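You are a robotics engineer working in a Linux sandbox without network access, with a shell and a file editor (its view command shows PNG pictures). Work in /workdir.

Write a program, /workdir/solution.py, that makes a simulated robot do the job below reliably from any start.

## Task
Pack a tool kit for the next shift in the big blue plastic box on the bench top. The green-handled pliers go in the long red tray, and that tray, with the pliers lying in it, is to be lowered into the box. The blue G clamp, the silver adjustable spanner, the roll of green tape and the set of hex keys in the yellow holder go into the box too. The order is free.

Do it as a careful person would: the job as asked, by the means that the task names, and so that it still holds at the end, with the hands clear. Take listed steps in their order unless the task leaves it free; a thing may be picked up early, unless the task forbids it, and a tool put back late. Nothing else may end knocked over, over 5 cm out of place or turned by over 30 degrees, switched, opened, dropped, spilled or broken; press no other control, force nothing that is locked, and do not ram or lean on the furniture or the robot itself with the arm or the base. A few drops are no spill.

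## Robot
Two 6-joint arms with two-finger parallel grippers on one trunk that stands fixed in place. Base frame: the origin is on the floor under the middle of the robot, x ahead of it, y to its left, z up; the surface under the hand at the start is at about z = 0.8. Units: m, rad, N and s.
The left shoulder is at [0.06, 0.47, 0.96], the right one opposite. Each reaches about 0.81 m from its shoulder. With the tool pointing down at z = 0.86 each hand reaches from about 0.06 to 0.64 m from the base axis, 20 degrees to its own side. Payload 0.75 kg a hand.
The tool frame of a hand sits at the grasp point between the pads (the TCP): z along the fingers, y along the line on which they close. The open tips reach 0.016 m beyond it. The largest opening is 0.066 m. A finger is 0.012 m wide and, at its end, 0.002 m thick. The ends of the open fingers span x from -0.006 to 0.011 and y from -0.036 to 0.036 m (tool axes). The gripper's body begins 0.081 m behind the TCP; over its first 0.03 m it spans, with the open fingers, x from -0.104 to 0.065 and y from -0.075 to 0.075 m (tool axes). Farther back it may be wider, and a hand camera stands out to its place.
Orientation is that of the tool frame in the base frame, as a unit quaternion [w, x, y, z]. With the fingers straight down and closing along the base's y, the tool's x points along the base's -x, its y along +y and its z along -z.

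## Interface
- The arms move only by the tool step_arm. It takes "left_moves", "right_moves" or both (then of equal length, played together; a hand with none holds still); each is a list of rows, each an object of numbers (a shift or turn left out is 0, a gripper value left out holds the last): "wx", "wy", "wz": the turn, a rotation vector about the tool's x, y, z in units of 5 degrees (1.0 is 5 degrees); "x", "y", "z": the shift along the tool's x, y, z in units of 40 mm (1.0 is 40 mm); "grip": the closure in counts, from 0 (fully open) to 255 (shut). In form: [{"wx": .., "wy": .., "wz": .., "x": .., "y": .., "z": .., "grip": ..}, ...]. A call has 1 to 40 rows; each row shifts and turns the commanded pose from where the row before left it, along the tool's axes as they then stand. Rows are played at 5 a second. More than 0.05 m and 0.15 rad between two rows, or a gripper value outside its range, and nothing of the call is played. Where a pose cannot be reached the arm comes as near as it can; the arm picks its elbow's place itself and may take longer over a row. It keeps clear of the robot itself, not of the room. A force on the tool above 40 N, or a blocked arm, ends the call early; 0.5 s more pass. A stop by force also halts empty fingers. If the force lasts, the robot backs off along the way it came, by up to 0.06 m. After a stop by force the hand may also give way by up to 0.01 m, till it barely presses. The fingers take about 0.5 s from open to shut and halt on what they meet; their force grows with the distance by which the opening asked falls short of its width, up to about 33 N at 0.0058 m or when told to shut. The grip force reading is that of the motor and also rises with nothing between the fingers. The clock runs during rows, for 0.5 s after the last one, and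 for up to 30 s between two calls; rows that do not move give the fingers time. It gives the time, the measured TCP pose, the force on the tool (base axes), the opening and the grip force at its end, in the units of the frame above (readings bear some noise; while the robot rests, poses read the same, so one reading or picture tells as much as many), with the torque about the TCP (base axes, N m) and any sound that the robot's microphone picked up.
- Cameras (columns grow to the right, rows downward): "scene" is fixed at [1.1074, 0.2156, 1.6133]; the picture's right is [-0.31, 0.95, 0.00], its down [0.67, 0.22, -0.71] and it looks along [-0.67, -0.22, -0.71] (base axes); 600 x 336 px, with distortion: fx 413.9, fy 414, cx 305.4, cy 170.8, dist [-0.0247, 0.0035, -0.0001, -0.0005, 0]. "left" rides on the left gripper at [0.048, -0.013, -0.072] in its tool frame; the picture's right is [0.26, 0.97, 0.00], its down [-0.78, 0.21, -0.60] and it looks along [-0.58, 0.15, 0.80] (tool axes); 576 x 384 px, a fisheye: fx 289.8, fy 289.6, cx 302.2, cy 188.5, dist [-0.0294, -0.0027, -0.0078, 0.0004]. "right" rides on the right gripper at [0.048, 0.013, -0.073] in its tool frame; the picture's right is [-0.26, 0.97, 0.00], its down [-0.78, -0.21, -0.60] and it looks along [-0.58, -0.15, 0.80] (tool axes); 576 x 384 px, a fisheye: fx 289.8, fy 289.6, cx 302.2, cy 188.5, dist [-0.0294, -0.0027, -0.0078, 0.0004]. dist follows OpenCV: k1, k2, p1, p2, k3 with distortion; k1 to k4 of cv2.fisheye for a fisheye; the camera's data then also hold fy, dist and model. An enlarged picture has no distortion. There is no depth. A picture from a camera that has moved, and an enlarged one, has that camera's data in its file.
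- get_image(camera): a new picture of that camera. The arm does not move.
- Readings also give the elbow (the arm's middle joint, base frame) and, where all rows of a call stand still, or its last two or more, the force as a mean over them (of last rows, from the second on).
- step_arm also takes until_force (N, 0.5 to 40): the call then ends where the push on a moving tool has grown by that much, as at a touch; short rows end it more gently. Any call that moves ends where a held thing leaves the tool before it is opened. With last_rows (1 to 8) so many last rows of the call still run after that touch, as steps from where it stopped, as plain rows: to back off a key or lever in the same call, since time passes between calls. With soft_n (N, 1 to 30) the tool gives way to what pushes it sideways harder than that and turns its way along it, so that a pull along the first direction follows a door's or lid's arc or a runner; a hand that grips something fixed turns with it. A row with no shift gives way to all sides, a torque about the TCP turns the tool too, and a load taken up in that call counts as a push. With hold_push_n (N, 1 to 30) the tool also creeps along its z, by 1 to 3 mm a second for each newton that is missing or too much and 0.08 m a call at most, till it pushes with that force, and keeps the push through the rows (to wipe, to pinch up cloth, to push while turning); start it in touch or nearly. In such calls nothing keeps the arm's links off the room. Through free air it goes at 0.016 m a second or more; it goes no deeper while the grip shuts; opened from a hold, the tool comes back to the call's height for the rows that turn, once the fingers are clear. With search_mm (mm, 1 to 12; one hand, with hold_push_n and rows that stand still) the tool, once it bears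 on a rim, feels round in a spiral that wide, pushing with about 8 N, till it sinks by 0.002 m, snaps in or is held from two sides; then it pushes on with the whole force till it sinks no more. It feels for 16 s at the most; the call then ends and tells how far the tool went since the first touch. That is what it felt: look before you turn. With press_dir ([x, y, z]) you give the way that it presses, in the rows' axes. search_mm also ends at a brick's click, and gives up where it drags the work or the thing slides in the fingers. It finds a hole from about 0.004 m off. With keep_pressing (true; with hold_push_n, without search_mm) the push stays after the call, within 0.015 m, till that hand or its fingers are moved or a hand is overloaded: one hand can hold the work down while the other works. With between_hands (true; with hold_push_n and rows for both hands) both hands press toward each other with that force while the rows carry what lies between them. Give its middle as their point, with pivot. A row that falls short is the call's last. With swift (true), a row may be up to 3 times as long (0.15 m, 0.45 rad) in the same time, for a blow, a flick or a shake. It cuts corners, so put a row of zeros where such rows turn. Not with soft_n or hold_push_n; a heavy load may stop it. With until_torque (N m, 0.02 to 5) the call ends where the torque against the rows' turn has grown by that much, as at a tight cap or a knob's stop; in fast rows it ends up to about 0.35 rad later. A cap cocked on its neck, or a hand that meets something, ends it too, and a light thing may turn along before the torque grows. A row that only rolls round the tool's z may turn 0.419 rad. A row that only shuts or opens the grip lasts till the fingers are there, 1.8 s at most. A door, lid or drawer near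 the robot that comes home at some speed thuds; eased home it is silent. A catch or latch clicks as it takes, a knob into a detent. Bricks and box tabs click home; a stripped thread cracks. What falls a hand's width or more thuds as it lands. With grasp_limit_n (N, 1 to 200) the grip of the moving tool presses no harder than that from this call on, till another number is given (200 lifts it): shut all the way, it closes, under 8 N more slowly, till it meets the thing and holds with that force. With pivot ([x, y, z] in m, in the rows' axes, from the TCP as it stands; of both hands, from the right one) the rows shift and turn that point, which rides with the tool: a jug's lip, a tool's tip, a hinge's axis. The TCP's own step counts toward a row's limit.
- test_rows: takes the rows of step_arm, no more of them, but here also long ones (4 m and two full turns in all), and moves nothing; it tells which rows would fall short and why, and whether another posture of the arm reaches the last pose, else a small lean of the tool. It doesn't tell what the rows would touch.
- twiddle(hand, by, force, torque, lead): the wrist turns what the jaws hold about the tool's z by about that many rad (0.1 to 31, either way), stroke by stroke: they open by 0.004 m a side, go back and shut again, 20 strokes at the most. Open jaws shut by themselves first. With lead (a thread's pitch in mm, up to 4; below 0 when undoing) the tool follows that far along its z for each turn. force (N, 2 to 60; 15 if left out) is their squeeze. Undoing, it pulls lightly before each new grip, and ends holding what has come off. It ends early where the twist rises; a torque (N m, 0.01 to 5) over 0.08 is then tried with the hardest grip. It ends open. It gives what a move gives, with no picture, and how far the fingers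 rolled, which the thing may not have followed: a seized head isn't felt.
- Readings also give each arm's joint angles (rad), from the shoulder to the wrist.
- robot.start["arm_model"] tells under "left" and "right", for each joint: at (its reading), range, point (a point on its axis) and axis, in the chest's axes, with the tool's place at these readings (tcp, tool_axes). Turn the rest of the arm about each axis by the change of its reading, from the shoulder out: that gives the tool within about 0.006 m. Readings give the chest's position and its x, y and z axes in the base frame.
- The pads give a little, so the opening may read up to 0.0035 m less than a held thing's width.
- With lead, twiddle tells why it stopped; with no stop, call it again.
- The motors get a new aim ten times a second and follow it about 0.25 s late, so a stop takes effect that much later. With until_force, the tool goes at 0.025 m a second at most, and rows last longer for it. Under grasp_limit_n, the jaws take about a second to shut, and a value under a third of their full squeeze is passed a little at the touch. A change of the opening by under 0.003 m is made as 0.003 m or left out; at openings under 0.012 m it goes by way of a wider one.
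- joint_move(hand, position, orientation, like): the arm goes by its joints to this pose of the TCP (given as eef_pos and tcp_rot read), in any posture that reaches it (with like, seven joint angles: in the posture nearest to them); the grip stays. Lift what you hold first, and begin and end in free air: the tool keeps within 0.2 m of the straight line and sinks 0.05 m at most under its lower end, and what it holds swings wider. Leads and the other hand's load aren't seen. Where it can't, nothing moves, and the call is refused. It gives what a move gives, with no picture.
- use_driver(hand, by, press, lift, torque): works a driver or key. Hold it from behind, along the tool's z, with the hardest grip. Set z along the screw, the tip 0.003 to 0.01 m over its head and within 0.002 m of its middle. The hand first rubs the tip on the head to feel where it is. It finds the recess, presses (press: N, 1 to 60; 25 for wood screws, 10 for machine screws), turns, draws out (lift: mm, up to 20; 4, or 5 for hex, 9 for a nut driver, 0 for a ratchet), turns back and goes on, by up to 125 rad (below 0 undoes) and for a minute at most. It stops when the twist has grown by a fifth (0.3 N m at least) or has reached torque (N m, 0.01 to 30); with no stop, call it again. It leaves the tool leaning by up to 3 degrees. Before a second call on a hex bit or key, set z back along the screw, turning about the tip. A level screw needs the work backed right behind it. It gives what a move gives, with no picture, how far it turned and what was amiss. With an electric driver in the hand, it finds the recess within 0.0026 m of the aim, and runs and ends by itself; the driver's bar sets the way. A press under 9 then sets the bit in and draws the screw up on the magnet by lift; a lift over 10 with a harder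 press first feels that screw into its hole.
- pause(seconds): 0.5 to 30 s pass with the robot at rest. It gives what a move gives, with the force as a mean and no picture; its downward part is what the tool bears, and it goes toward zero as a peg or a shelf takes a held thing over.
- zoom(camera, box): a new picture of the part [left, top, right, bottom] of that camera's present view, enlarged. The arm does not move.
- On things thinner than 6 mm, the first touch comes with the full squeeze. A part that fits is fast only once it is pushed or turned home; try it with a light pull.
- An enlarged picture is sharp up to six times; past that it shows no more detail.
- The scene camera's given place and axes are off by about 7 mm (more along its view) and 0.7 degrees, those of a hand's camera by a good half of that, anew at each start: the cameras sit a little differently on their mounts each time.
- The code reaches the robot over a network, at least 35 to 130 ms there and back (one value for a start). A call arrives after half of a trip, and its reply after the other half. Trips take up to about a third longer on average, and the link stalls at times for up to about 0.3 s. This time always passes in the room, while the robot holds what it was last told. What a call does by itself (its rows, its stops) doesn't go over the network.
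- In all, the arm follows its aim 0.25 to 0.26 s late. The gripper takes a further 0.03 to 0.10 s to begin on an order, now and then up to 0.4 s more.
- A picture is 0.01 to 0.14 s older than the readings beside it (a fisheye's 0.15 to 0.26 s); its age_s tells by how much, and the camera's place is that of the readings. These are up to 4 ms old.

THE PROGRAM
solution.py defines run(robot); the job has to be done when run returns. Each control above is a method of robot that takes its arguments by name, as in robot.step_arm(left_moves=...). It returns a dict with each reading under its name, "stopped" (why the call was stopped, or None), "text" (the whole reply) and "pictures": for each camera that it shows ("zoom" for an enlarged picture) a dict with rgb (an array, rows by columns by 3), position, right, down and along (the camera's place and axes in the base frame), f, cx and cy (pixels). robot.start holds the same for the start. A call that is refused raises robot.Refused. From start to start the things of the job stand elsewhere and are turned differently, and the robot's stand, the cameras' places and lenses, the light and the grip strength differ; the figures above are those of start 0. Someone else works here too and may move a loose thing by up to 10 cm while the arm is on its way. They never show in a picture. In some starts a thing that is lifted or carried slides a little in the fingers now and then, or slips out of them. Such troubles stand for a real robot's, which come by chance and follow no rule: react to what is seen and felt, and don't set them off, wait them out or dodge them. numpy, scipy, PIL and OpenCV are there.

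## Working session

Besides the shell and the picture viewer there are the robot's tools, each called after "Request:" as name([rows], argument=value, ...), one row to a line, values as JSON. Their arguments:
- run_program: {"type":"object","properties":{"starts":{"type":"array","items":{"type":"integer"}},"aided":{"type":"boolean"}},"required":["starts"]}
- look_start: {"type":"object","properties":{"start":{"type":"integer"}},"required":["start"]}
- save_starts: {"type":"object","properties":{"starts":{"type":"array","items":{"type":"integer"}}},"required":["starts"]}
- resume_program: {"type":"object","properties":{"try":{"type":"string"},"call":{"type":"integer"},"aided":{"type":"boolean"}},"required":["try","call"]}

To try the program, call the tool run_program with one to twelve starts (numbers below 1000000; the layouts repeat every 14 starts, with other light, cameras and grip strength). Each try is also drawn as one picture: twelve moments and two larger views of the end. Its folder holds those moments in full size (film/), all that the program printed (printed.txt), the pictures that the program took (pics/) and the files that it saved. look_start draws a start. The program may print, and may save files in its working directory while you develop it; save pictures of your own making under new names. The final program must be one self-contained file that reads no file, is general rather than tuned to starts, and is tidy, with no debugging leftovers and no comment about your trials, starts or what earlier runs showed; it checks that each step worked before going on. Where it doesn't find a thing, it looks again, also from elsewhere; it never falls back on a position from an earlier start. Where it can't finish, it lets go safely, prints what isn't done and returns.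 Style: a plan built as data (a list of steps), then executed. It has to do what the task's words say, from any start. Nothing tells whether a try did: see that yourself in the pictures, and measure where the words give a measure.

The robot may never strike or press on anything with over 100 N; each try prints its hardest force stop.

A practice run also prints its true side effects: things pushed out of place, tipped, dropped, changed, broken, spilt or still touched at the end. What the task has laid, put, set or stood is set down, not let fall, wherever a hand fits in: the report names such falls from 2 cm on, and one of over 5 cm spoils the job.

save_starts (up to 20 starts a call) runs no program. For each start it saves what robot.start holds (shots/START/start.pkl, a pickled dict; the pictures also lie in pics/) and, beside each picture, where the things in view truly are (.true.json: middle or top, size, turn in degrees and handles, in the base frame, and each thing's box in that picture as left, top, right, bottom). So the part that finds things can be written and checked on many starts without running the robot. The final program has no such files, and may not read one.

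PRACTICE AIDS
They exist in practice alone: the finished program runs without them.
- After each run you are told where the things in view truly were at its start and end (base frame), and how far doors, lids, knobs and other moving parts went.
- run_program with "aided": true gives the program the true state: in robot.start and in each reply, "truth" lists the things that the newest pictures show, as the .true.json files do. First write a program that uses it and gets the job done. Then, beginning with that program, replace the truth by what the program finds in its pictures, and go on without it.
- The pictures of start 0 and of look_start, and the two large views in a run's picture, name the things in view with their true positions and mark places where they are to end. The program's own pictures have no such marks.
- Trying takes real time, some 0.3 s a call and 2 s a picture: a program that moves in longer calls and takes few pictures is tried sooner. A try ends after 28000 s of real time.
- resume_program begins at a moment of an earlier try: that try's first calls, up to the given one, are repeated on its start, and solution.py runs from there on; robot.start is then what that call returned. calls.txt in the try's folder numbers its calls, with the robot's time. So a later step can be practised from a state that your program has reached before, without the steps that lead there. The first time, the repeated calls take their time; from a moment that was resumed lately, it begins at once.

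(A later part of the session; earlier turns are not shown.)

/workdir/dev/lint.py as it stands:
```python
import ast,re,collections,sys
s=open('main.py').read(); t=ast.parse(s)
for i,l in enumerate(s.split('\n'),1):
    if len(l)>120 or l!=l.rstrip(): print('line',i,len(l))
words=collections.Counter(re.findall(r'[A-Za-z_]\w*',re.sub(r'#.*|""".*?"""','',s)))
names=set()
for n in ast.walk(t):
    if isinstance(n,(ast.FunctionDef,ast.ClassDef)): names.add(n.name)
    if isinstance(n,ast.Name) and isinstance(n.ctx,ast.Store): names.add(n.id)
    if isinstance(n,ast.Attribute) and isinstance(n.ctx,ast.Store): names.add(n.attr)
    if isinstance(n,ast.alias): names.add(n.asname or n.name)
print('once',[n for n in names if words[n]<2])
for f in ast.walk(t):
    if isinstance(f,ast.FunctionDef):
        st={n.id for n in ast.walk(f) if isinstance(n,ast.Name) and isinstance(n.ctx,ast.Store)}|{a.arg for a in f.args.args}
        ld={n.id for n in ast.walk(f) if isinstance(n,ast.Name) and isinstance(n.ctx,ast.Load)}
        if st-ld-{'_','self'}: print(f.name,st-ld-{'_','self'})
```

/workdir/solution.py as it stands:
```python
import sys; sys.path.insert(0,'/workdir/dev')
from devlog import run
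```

Request:
run_program(starts=[137,138,139,140,141,142,143,144,145,146,147,148], aided=true)

```text
start 137: the program ran to its end; ended at 656 s after 467 calls; force stops 0; side effects: none; picture: runs/056_start137/film.png
truly, at the start (base frame, m): pliers middle [0.379, 0.43, 0.808], turned 58.0 degrees; pin tray middle [0.383, 0.212, 0.812], turned -169.0 degrees; parts tote middle [0.408, -0.106, 0.86], turned -84.0 degrees; g clamp middle [0.389, -0.356, 0.813], turned 4.0 degrees; adjustable spanner middle [0.42, -0.477, 0.808], turned 0.0 degrees; insulating tape middle [0.718, -0.353, 0.809], turned -175.0 degrees; hex key set middle [0.648, 0.149, 0.814], turned 104.0 degrees
truly, at the end (base frame, m): pliers middle [0.283, -0.132, 0.816], turned 97.0 degrees; pin tray middle [0.274, -0.122, 0.816], turned 96.0 degrees; parts tote middle [0.408, -0.106, 0.86], turned -84.0 degrees; g clamp middle [0.498, -0.164, 0.817], turned 5.0 degrees; adjustable spanner middle [0.463, -0.073, 0.812], turned 53.0 degrees; insulating tape middle [0.36, -0.036, 0.813], turned -105.0 degrees; hex key set middle [0.353, -0.148, 0.818], turned 83.0 degrees
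The kit is packed.

start 138: the program ran to its end; ended at 583 s after 418 calls; force stops 0; side effects: none; picture: runs/056_start138/film.png
truly, at the start (base frame, m): pliers middle [0.498, 0.403, 0.808], turned 31.0 degrees; pin tray middle [0.447, 0.264, 0.812], turned -166.0 degrees; parts tote middle [0.44, -0.019, 0.86], turned -90.0 degrees; g clamp middle [0.4, -0.309, 0.813], turned 0.0 degrees; adjustable spanner middle [0.405, -0.411, 0.808], turned 6.0 degrees; insulating tape middle [0.66, -0.343, 0.809], turned 72.0 degrees; hex key set middle [0.631, 0.296, 0.814], turned -112.0 degrees
truly, at the end (base frame, m): pliers middle [0.301, -0.035, 0.816], turned 89.0 degrees; pin tray middle [0.294, -0.025, 0.816], turned 90.0 degrees; parts tote middle [0.44, -0.019, 0.86], turned -90.0 degrees; g clamp middle [0.466, -0.102, 0.817], turned 0.0 degrees; adjustable spanner middle [0.376, 0.001, 0.812], turned 76.0 degrees; insulating tape middle [0.451, -0.007, 0.813], turned 178.0 degrees; hex key set middle [0.516, 0.016, 0.818], turned -62.0 degrees
Trouble: the spanner did not show where expected.
The kit is packed.

start 139: the program ran to its end; ended at 591 s after 430 calls; force stops 0; side effects: none; picture: runs/056_start139/film.png
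truly, at the start (base frame, m): pliers middle [0.521, 0.412, 0.808], turned 128.0 degrees; pin tray middle [0.519, 0.273, 0.812], turned 1.0 degrees; parts tote middle [0.473, 0.001, 0.86], turned 4.0 degrees; g clamp middle [0.481, -0.287, 0.813], turned -173.0 degrees; adjustable spanner middle [0.398, -0.418, 0.808], turned -164.0 degrees; insulating tape middle [0.704, -0.208, 0.809], turned 44.0 degrees; hex key set middle [0.722, 0.328, 0.814], turned -6.0 degrees
truly, at the end (base frame, m): pliers middle [0.479, 0.141, 0.816], turned -175.0 degrees; pin tray middle [0.467, 0.132, 0.816], turned 4.0 degrees; parts tote middle [0.473, 0.001, 0.86], turned 3.0 degrees; g clamp middle [0.399, -0.07, 0.817], turned -87.0 degrees; adjustable spanner middle [0.528, -0.092, 0.812], turned -133.0 degrees; insulating tape middle [0.534, 0.018, 0.813], turned 32.0 degrees; hex key set middle [0.481, 0.063, 0.818], turned 19.0 degrees
The kit is packed.

start 140: the program ran to its end; ended at 562 s after 402 calls; force stops 0; side effects: none; picture: runs/056_start140/film.png
truly, at the start (base frame, m): pliers middle [0.38, 0.388, 0.808], turned 123.0 degrees; pin tray middle [0.538, 0.212, 0.812], turned -174.0 degrees; parts tote middle [0.44, -0.05, 0.86], turned -90.0 degrees; g clamp middle [0.415, -0.331, 0.813], turned 5.0 degrees; adjustable spanner middle [0.464, -0.45, 0.808], turned -170.0 degrees; insulating tape middle [0.66, -0.322, 0.809], turned 139.0 degrees; hex key set middle [0.601, 0.332, 0.814], turned -39.0 degrees
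truly, at the end (base frame, m): pliers middle [0.319, -0.055, 0.816], turned 89.0 degrees; pin tray middle [0.312, -0.045, 0.816], turned 89.0 degrees; parts tote middle [0.44, -0.05, 0.86], turned -90.0 degrees; g clamp middle [0.457, -0.132, 0.817], turned 0.0 degrees; adjustable spanner middle [0.454, -0.025, 0.812], turned -151.0 degrees; insulating tape middle [0.563, -0.053, 0.813], turned 160.0 degrees; hex key set middle [0.415, 0.031, 0.818], turned 15.0 degrees
truly, parts that move: emergency stop slides from 0 (shut) to 8 (open) mm: -0 at the start, -0 to -0 on the way, -0 at the end
The kit is packed.

start 141: the program ran to its end; ended at 910 s after 618 calls; force stops 0; side effects: none; picture: runs/056_start141/film.png
truly, at the start (base frame, m): pliers middle [0.316, 0.437, 0.808], turned 178.0 degrees; pin tray middle [0.404, 0.348, 0.812], turned -8.0 degrees; parts tote middle [0.442, 0.067, 0.86], turned -1.0 degrees; g clamp middle [0.447, -0.216, 0.813], turned -6.0 degrees; adjustable spanner middle [0.461, -0.373, 0.808], turned 157.0 degrees; insulating tape middle [0.702, -0.161, 0.809], turned 83.0 degrees; hex key set middle [0.675, 0.278, 0.814], turned 3.0 degrees
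truly, at the end (base frame, m): pliers middle [0.504, 0.12, 0.816], turned -106.0 degrees; pin tray middle [0.509, 0.105, 0.816], turned 74.0 degrees; parts tote middle [0.446, 0.068, 0.86], turned 0.0 degrees; g clamp middle [0.398, -0.061, 0.824], turned 8.0 degrees; adjustable spanner middle [0.439, -0.04, 0.812], turned 178.0 degrees; insulating tape middle [0.375, 0.112, 0.813], turned 143.0 degrees; hex key set middle [0.445, 0.17, 0.818], turned 58.0 degrees
truly, parts that move: emergency stop slides from 0 (shut) to 8 (open) mm: -0 at the start, -0 to -0 on the way, -0 at the end
Trouble: the clamp did not show where expected.
The kit is packed.

start 142: the program ran to its end; ended at 601 s after 406 calls; force stops 0; side effects: none; picture: runs/056_start142/film.png
truly, at the start (base frame, m): pliers middle [0.349, 0.45, 0.808], turned 26.0 degrees; pin tray middle [0.456, 0.314, 0.812], turned 7.0 degrees; parts tote middle [0.48, 0.0, 0.86], turned -90.0 degrees; g clamp middle [0.453, -0.276, 0.813], turned -24.0 degrees; adjustable spanner middle [0.402, -0.443, 0.808], turned -26.0 degrees; insulating tape middle [0.622, -0.382, 0.809], turned -172.0 degrees; hex key set middle [0.664, 0.295, 0.814], turned 106.0 degrees
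truly, at the end (base frame, m): pliers middle [0.523, 0.111, 0.816], turned -180.0 degrees; pin tray middle [0.506, 0.103, 0.816], turned 180.0 degrees; parts tote middle [0.48, 0.0, 0.86], turned -90.0 degrees; g clamp middle [0.346, -0.032, 0.817], turned -94.0 degrees; adjustable spanner middle [0.524, -0.047, 0.812], turned 61.0 degrees; insulating tape middle [0.445, -0.063, 0.813], turned 145.0 degrees; hex key set middle [0.453, 0.026, 0.818], turned 165.0 degrees
truly, parts that move: emergency stop slides from 0 (shut) to 8 (open) mm: -0 at the start, -0 to -0 on the way, -0 at the end
Trouble: the spanner did not show where expected.
The kit is packed.

start 143: the program ran to its end; ended at 534 s after 364 calls; force stops 0; side effects: none; picture: runs/056_start143/film.png
truly, at the start (base frame, m): pliers middle [0.453, 0.512, 0.808], turned -101.0 degrees; pin tray middle [0.419, 0.267, 0.812], turned 175.0 degrees; parts tote middle [0.439, 0.011, 0.86], turned -83.0 degrees; g clamp middle [0.476, -0.253, 0.813], turned 174.0 degrees; adjustable spanner middle [0.482, -0.469, 0.808], turned -8.0 degrees; insulating tape middle [0.684, -0.221, 0.809], turned -117.0 degrees; hex key set middle [0.695, 0.325, 0.814], turned -23.0 degrees
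truly, at the end (base frame, m): pliers middle [0.461, 0.106, 0.816], turned 9.0 degrees; pin tray middle [0.468, 0.116, 0.816], turned 8.0 degrees; parts tote middle [0.439, 0.011, 0.86], turned -83.0 degrees; g clamp middle [0.325, -0.03, 0.817], turned -82.0 degrees; adjustable spanner middle [0.511, -0.055, 0.812], turned 172.0 degrees; insulating tape middle [0.413, 0.018, 0.813], turned -35.0 degrees; hex key set middle [0.534, 0.024, 0.818], turned -8.0 degrees
The kit is packed.

start 144: the program ran to its end; ended at 683 s after 459 calls; force stops 0; side effects: none; picture: runs/056_start144/film.png
truly, at the start (base frame, m): pliers middle [0.422, 0.413, 0.808], turned 179.0 degrees; pin tray middle [0.458, 0.309, 0.812], turned 4.0 degrees; parts tote middle [0.505, 0.05, 0.86], turned -90.0 degrees; g clamp middle [0.349, -0.182, 0.813], turned -7.0 degrees; adjustable spanner middle [0.39, -0.395, 0.808], turned 16.0 degrees; insulating tape middle [0.74, -0.279, 0.809], turned -41.0 degrees; hex key set middle [0.684, 0.315, 0.814], turned 28.0 degrees
truly, at the end (base frame, m): pliers middle [0.429, 0.137, 0.816], turned 1.0 degrees; pin tray middle [0.442, 0.144, 0.816], turned 179.0 degrees; parts tote middle [0.505, 0.05, 0.86], turned -90.0 degrees; g clamp middle [0.448, -0.035, 0.82], turned 1.0 degrees; adjustable spanner middle [0.419, 0.007, 0.812], turned 60.0 degrees; insulating tape middle [0.36, 0.042, 0.813], turned 96.0 degrees; hex key set middle [0.563, 0.036, 0.818], turned -46.0 degrees
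Trouble: the hex keys did not show where expected.
The kit is packed.

start 145: the program ran to its end; ended at 629 s after 432 calls; force stops 0; side effects: none; picture: runs/056_start145/film.png
truly, at the start (base frame, m): pliers middle [0.443, 0.501, 0.808], turned -109.0 degrees; pin tray middle [0.377, 0.279, 0.812], turned -10.0 degrees; parts tote middle [0.44, 0.028, 0.86], turned -90.0 degrees; g clamp middle [0.33, -0.222, 0.813], turned 6.0 degrees; adjustable spanner middle [0.372, -0.429, 0.808], turned -20.0 degrees; insulating tape middle [0.637, -0.207, 0.809], turned -144.0 degrees; hex key set middle [0.584, 0.317, 0.814], turned -167.0 degrees
truly, at the end (base frame, m): pliers middle [0.494, 0.105, 0.816], turned 1.0 degrees; pin tray middle [0.504, 0.113, 0.816], turned -179.0 degrees; parts tote middle [0.44, 0.027, 0.86], turned -90.0 degrees; g clamp middle [0.371, -0.053, 0.817], turned 1.0 degrees; adjustable spanner middle [0.493, 0.03, 0.812], turned -179.0 degrees; insulating tape middle [0.308, 0.015, 0.813], turned -48.0 degrees; hex key set middle [0.331, 0.077, 0.818], turned 180.0 degrees
The kit is packed.

start 146: the program ran to its end; ended at 641 s after 422 calls; force stops 0; side effects: none; picture: runs/056_start146/film.png
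truly, at the start (base frame, m): pliers middle [0.458, 0.446, 0.808], turned -95.0 degrees; pin tray middle [0.43, 0.231, 0.812], turned -8.0 degrees; parts tote middle [0.497, 0.0, 0.86], turned -90.0 degrees; g clamp middle [0.4, -0.261, 0.813], turned 27.0 degrees; adjustable spanner middle [0.455, -0.399, 0.808], turned -179.0 degrees; insulating tape middle [0.66, -0.356, 0.809], turned -31.0 degrees; hex key set middle [0.68, 0.307, 0.814], turned -63.0 degrees
truly, at the end (base frame, m): pliers middle [0.557, 0.097, 0.816], turned -177.0 degrees; pin tray middle [0.547, 0.09, 0.816], turned 2.0 degrees; parts tote middle [0.497, 0.0, 0.86], turned -90.0 degrees; g clamp middle [0.428, -0.08, 0.817], turned 1.0 degrees; adjustable spanner middle [0.525, 0.006, 0.812], turned 0.0 degrees; insulating tape middle [0.366, 0.087, 0.813], turned 46.0 degrees; hex key set middle [0.449, 0.029, 0.824], turned 3.0 degrees
The kit is packed.

start 147: the program ran to its end; ended at 572 s after 407 calls; force stops 0; side effects: none; picture: runs/056_start147/film.png
truly, at the start (base frame, m): pliers middle [0.338, 0.546, 0.808], turned -38.0 degrees; pin tray middle [0.375, 0.329, 0.812], turned -2.0 degrees; parts tote middle [0.444, 0.05, 0.86], turned -90.0 degrees; g clamp middle [0.315, -0.223, 0.813], turned -159.0 degrees; adjustable spanner middle [0.548, -0.347, 0.808], turned -16.0 degrees; insulating tape middle [0.665, -0.242, 0.809], turned -80.0 degrees; hex key set middle [0.594, 0.37, 0.814], turned -47.0 degrees
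truly, at the end (base frame, m): pliers middle [0.551, 0.043, 0.816], turned 91.0 degrees; pin tray middle [0.543, 0.053, 0.816], turned -89.0 degrees; parts tote middle [0.444, 0.05, 0.86], turned -90.0 degrees; g clamp middle [0.311, 0.009, 0.817], turned -88.0 degrees; adjustable spanner middle [0.449, 0.018, 0.812], turned 77.0 degrees; insulating tape middle [0.385, 0.073, 0.813], turned -76.0 degrees; hex key set middle [0.372, 0.132, 0.818], turned 31.0 degrees
The kit is packed.

start 148: the program ran to its end; ended at 547 s after 376 calls; force stops 0; side effects: none; picture: runs/056_start148/film.png
truly, at the start (base frame, m): pliers middle [0.401, 0.509, 0.808], turned 180.0 degrees; pin tray middle [0.435, 0.329, 0.812], turned -91.0 degrees; parts tote middle [0.45, -0.01, 0.86], turned -99.0 degrees; g clamp middle [0.547, -0.285, 0.813], turned 157.0 degrees; adjustable spanner middle [0.541, -0.437, 0.808], turned 177.0 degrees; insulating tape middle [0.754, -0.375, 0.809], turned -130.0 degrees; hex key set middle [0.65, 0.38, 0.814], turned -34.0 degrees
truly, at the end (base frame, m): pliers middle [0.506, 0.096, 0.816], turned 173.0 degrees; pin tray middle [0.492, 0.09, 0.816], turned -8.0 degrees; parts tote middle [0.45, -0.01, 0.86], turned -99.0 degrees; g clamp middle [0.311, -0.028, 0.817], turned -99.0 degrees; adjustable spanner middle [0.456, -0.047, 0.812], turned -129.0 degrees; insulating tape middle [0.579, -0.054, 0.813], turned -113.0 degrees; hex key set middle [0.391, 0.013, 0.818], turned -99.0 degrees
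The kit is packed.
```

```bash
cd /workdir/dev && cat fin.sh && sh fin.sh && md5sum final_045.py /workdir/solution.py && wc -l /workdir/solution.py && python lint.py; ls /workdir
```

```text
cd /workdir/dev; cat p1.py p2.py p3.py > main.py; cp main.py ../solution.py; cd ..; python -c "import solution"; rm -rf __pycache__; wc -l solution.py; md5sum solution.py
1865 solution.py
e77fd055c747834fad283d922c8533e6  solution.py
e77fd055c747834fad283d922c8533e6  final_045.py
e77fd055c747834fad283d922c8533e6  /workdir/solution.py
1865 /workdir/solution.py
once ['__post_init__', 'run']
dev
pics
runs
shots
solution.py
start0
```

```bash
cd /workdir && grep -nE "open\(|pickle|json|imread|imwrite|np\.load|np\.save|truth|import os|sys\.|TODO|DEBUG|debug|trial|earlier run|start [0-9]" solution.py; echo ---; grep -n "^import\|^from" solution.py; echo ---; grep -n "print(" solution.py; echo ---; sed -n 1,60p solution.py
```

```text
1219:        trial = {thing: place for thing, place in layout.items() if random.random() < 0.55}
1220:        for thing in random.permutation([thing for thing in range(len(places)) if thing not in trial]).tolist():
1221:            trial[thing] = np.argmin(costs(thing, trial) - heat * random.gumbel(size=len(alone[thing])))
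1222:        cost = sum(costs(thing, {other: trial[other] for other in range(thing)})[trial[thing]] for thing in trial)
1224:            total, layout = cost, trial
1301:    holds, trial = holds_on(chart, arms, "box", ignored), copy.copy(chart)
1304:        trial.poses = {**chart.poses, "box": goal}
1305:        freed = holds_on(trial, arms, name, ignored - {"box"})
---
12:import copy
13:import functools
14:import itertools
15:from contextlib import suppress
16:from dataclasses import dataclass, field, replace
18:import cv2
19:import numpy as np
20:from numpy.linalg import inv, norm
21:from scipy import ndimage
22:from scipy.spatial.transform import Rotation
---
1851:            print(f"Trouble: {fault}.")
1865:    print(f"Not done: {', '.join(undone)}." if undone else "The kit is packed.")
---
"""Pack the tool kit into the blue box.

The things are found by matching their outlines in the pictures.  One Kalman
filter holds where they lie together with the errors of the scene camera and of
both arms, so every look with a hand camera also corrects that arm.  Grips and
places in the box are chosen together, for reach and for clearance.  The job is
the list PLAN at the end; each step is checked, and repeated if it did not hold.

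Poses are 4 x 4 matrices in the base frame.  The hand frame is the tool frame
turned upright: it is the identity with the fingers down, closing along y.
"""
import copy
import functools
import itertools
from contextlib import suppress
from dataclasses import dataclass, field, replace

import cv2
import numpy as np
from numpy.linalg import inv, norm
from scipy import ndimage
from scipy.spatial.transform import Rotation

MM = 0.001
DEG = np.pi / 180
BENCH = 0.8                                 # height of the bench top
WORK_AREA = ((0.17, 0.92), (-0.70, 0.78))   # x and y range in which things are sought
SIDES = ("left", "right")
CERTAIN, SURE, LIKELY = 0.88, 0.7, 0.5      # scores of a match


# ---------------------------------------------------------------- geometry

def turn(vector):
    return Rotation.from_rotvec(vector).as_matrix()


def frame(rotation=np.eye(3), at=(0, 0, 0)):
    pose = np.eye(4)
    pose[:3, :3], pose[:3, 3] = rotation, at
    return pose


def shift(x=0.0, y=0.0, z=0.0):
    return frame(at=(x, y, z))


def flat(x, y, yaw, z=0.0):
    return frame(turn([0, 0, yaw]), (x, y, z))


def twist(vector):
    return frame(turn(vector[3:]), vector[:3])


def untwist(pose):
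    return np.r_[pose[:3, 3], Rotation.from_matrix(pose[:3, :3]).as_rotvec()]


def apply(pose, points):
```

```bash
cd /workdir && sed -n '1700,1865p' solution.py; ls runs | tail -30
```

```text
        for rise in (0.016, 0.04):
            arm.go(shift(z=rise) @ rest, pace=0.008)
            if arm.burden(1) > HANGING:
                return set()
        shown = self.refresh(self.hand_shot(arm), name)
        return shown if name in shown and self.chart.poses[name][2, 3] < height + 0.024 else set()

    def put(self, arm, lying):
        """Lower the load to a pose below it and leave it there."""
        arm.lower(shift(z=-0.002) @ lying @ arm.load.holds()[1].pose)
        self.release(arm, 0.005)

    def withdraw(self, arm):
        self.rise(arm)
        if arm.read("width") < FULL_OPENING - 0.004:
            arm.fingers(FULL_OPENING)

    def carry(self, hold, lying):
        self.pick(hold)
        hold.arm.go(shift(z=0.04) @ lying @ hold.pose, pace=0.01)
        self.put(hold.arm, lying)

    def draw_box(self, hold, goal):
        """Draw the box by its rim over the bench to a pose."""
        arm, chart, stands = hold.arm, self.chart, self.chart.poses["box"]
        self.travel(arm, self.hover(arm, stands @ hold.pose))
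        self.refresh(self.hand_shot(arm))
        if "box" not in self.overview() or apart(chart.poses["box"], stands) > 0.012:
            raise Trouble("the box did not show where expected")
        if arm.lower(stands @ hold.pose) > 0.01:
            raise Trouble("the fingers came down on the box")
        arm.fingers(0)
        taken = inv(stands) @ arm.pose
        try:
            arm.go(goal @ taken, pace=0.004)
            arm.settle(goal @ taken, 3 * MM)
        finally:
            chart.move("box", BOX, shift(*(arm.pose - stands @ taken)[:2, 3]) @ stands, LEVEL)
            arm.fingers(FULL_OPENING)
        self.rise(arm)
        self.find("box")
        self.shifted += (chart.poses["box"] - stands)[:3, 3]

    def make_room(self, name):
        """If a thing lies too near the box for the hand to work there, part the two; tells if anything was moved."""
        chart, pose = self.chart, self.chart.poses[name]
        if chart.within(pose, "box") or room_beside(chart, self.nearest_arm(pose[:3, 3]), name, pose) > ROOM:
            return False
        drawn = not self.ranked(name) and box_aside(chart, self.arms, name, self.shifted)
        if drawn:
            self.draw_box(*drawn)
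            self.find(name)
        carried = place_aside(chart, self.holds(name))
        if carried:
            self.carry(*carried)
        return bool(drawn or carried)

    def squeeze(self, name):
        """Shut a thing that lies open, where it lies."""
        hold = self.holds(name)[0]
        self.grasp(hold)
        self.inspect([name], self.release(hold.arm, 0.012))
        if self.chart.shapes[name].shut:
            raise Trouble(f"the {name} did not stay shut")

    def perform(self, step):
        """Make a step, and look whether it holds."""
        chart, things = self.chart, [name for name in (step.thing, step.carrying) if name]
        self.inspect(["box", step.holder] + things, {"box"} & chart.shapes.keys())
        if self.done(step):
            return
        if step.holder == "tray" and self.make_room("tray"):
            self.inspect([step.holder] + things)
        if self.hampered(step) and self.make_room(step.thing):
            self.inspect(things)
        if chart.shapes[step.thing].shut:
            self.squeeze(step.thing)
        if not self.ready(step):
            raise Trouble(f"the {step.thing} does not hold the {step.carrying}")
        later, holds = self.later_places(step), self.holds(step.thing)
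        hold, seat = self.choose(step, firm(holds) or holds, later)
        arm = hold.arm
        self.pick(hold)
        arm.load.low = step.holder == "tray" and self.clear_below(arm, chart.poses["tray"] @ seat @ hold.pose)
        self.lift(arm)
        for tries_left in (2, 1, 0):
            try:
                self.lay(arm, step, later)
                break
            except Blocked:
                arm.load.low = False
                if not tries_left:
                    raise
                self.rise(arm)
        self.made.add(step)
        self.inspect(things, self.release(arm, GAPS[step.holder]))
        if not self.done(step):
            raise Trouble(f"the {step.thing} did not stay in the {step.holder}")

    def put_back(self, arm):
        self.travel(arm, self.hover(arm, arm.load.origin @ arm.load.hold.pose))
        self.put(arm, arm.load.origin)

    def put_down(self, arm):
        self.put(arm, at_height(arm.pose @ inv(arm.load.holds()[1].pose), BENCH))

    def recover(self):
        """Leave the hands empty, open and up; a load goes back to where it was taken."""
        for arm in self.arms:
            for way in (self.put_back, self.put_down):
                with suppress(*FAULTS):
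                    if arm.load:
                        way(arm)
            with suppress(*FAULTS):
                self.withdraw(arm)

    def review(self):
        """With the hands out of the way, see whether the steps that were made still hold."""
        self.go_home()
        shown = self.overview() if "box" in self.chart.shapes else set()
        self.inspect(["box"] + [step.thing for step in self.plan if step in self.made], shown)


# ---------------------------------------------------------------- the plan

@dataclass(frozen=True)
class Step:
    """Lay a thing in a holder, with another thing lying in it if one is named."""
    thing: str
    holder: str
    carrying: str = None


PLAN = [
    Step("pliers", "tray"),
    Step("tray", "box", carrying="pliers"),
    Step("spanner", "box"),
    Step("clamp", "box"),
    Step("hex keys", "box"),
    Step("tape", "box"),
]
ROUNDS, TRIES = 3, 3        # passes through the plan, and tries of a step in each


def run(robot):
    packer = Packer(robot, PLAN)

    def attempt(action, *arguments):
        try:
            action(*arguments)
        except FAULTS as fault:
            print(f"Trouble: {fault}.")
            packer.recover()

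    attempt(packer.survey)
    for _ in range(ROUNDS):
        for step in PLAN:
            for _ in range(TRIES):
                if not packer.done(step) and packer.ready(step):
                    attempt(packer.perform, step)
        attempt(packer.review)
        if all(map(packer.done, PLAN)):
            break
    attempt(packer.go_home)
    undone = [f"the {step.thing} into the {step.holder}" for step in PLAN if not packer.done(step)]
    print(f"Not done: {', '.join(undone)}." if undone else "The kit is packed.")
046_start128
046_start129
046_start130
046_start131
046_start132
046_start133
046_start134
046_start135
046_start136
047_start130
048_start130
049_start130
050_start130
051_start130
052_start130
053_start129
054_start129
055_start130
056_start137
056_start138
056_start139
056_start140
056_start141
056_start142
056_start143
056_start144
056_start145
056_start146
056_start147
056_start148
```

```bash
cd /workdir/runs && ls 056_start146 056_start146/film 056_start141; tail -5 056_start146/printed.txt; echo; grep -n "Trouble\|Not done\|packed" 056_start141/printed.txt 056_start146/printed.txt; for d in 045_*; do echo $d: $(cat $d/printed.txt | tr '\n' ' ' | cut -c1-400); done
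```

```text
056_start141:
calls.txt
film
film.png
log.txt
ov
pics
printed.txt
shots
solution.py

056_start146:
calls.txt
film
film.png
log.txt
ov
pics
printed.txt
shots
solution.py

056_start146/film:
00_0s.png
01_56s.png
02_79s.png
03_103s.png
04_132s.png
05_170s.png
06_225s.png
07_279s.png
08_351s.png
09_433s.png
10_541s.png
11_641s.png
The kit is packed.

056_start141/printed.txt:1:Trouble: the clamp did not show where expected.
056_start141/printed.txt:2:The kit is packed.
056_start146/printed.txt:1:The kit is packed.
045_start200: The kit is packed.
045_start201: The kit is packed.
045_start202: Trouble: the clamp slipped out of the fingers. Trouble: the clamp did not show where expected. The kit is packed.
045_start203: The kit is packed.
045_start204: Trouble: the pliers did not show where expected. The kit is packed.
045_start205: Trouble: the pliers did not show where expected. The kit is packed.
045_start206: The kit is packed.
045_start207: The kit is packed.
045_start208: Trouble: the hex keys slipped out of the fingers. The kit is packed.
045_start209: Trouble: the clamp did not show where expected. The kit is packed.
045_start210: Trouble: the hex keys slipped out of the fingers. The kit is packed.
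045_start211: Trouble: the clamp slipped out of the fingers. Trouble: the clamp slipped out of the fingers. Trouble: the hex keys slipped out of the fingers. The kit is packed.
```

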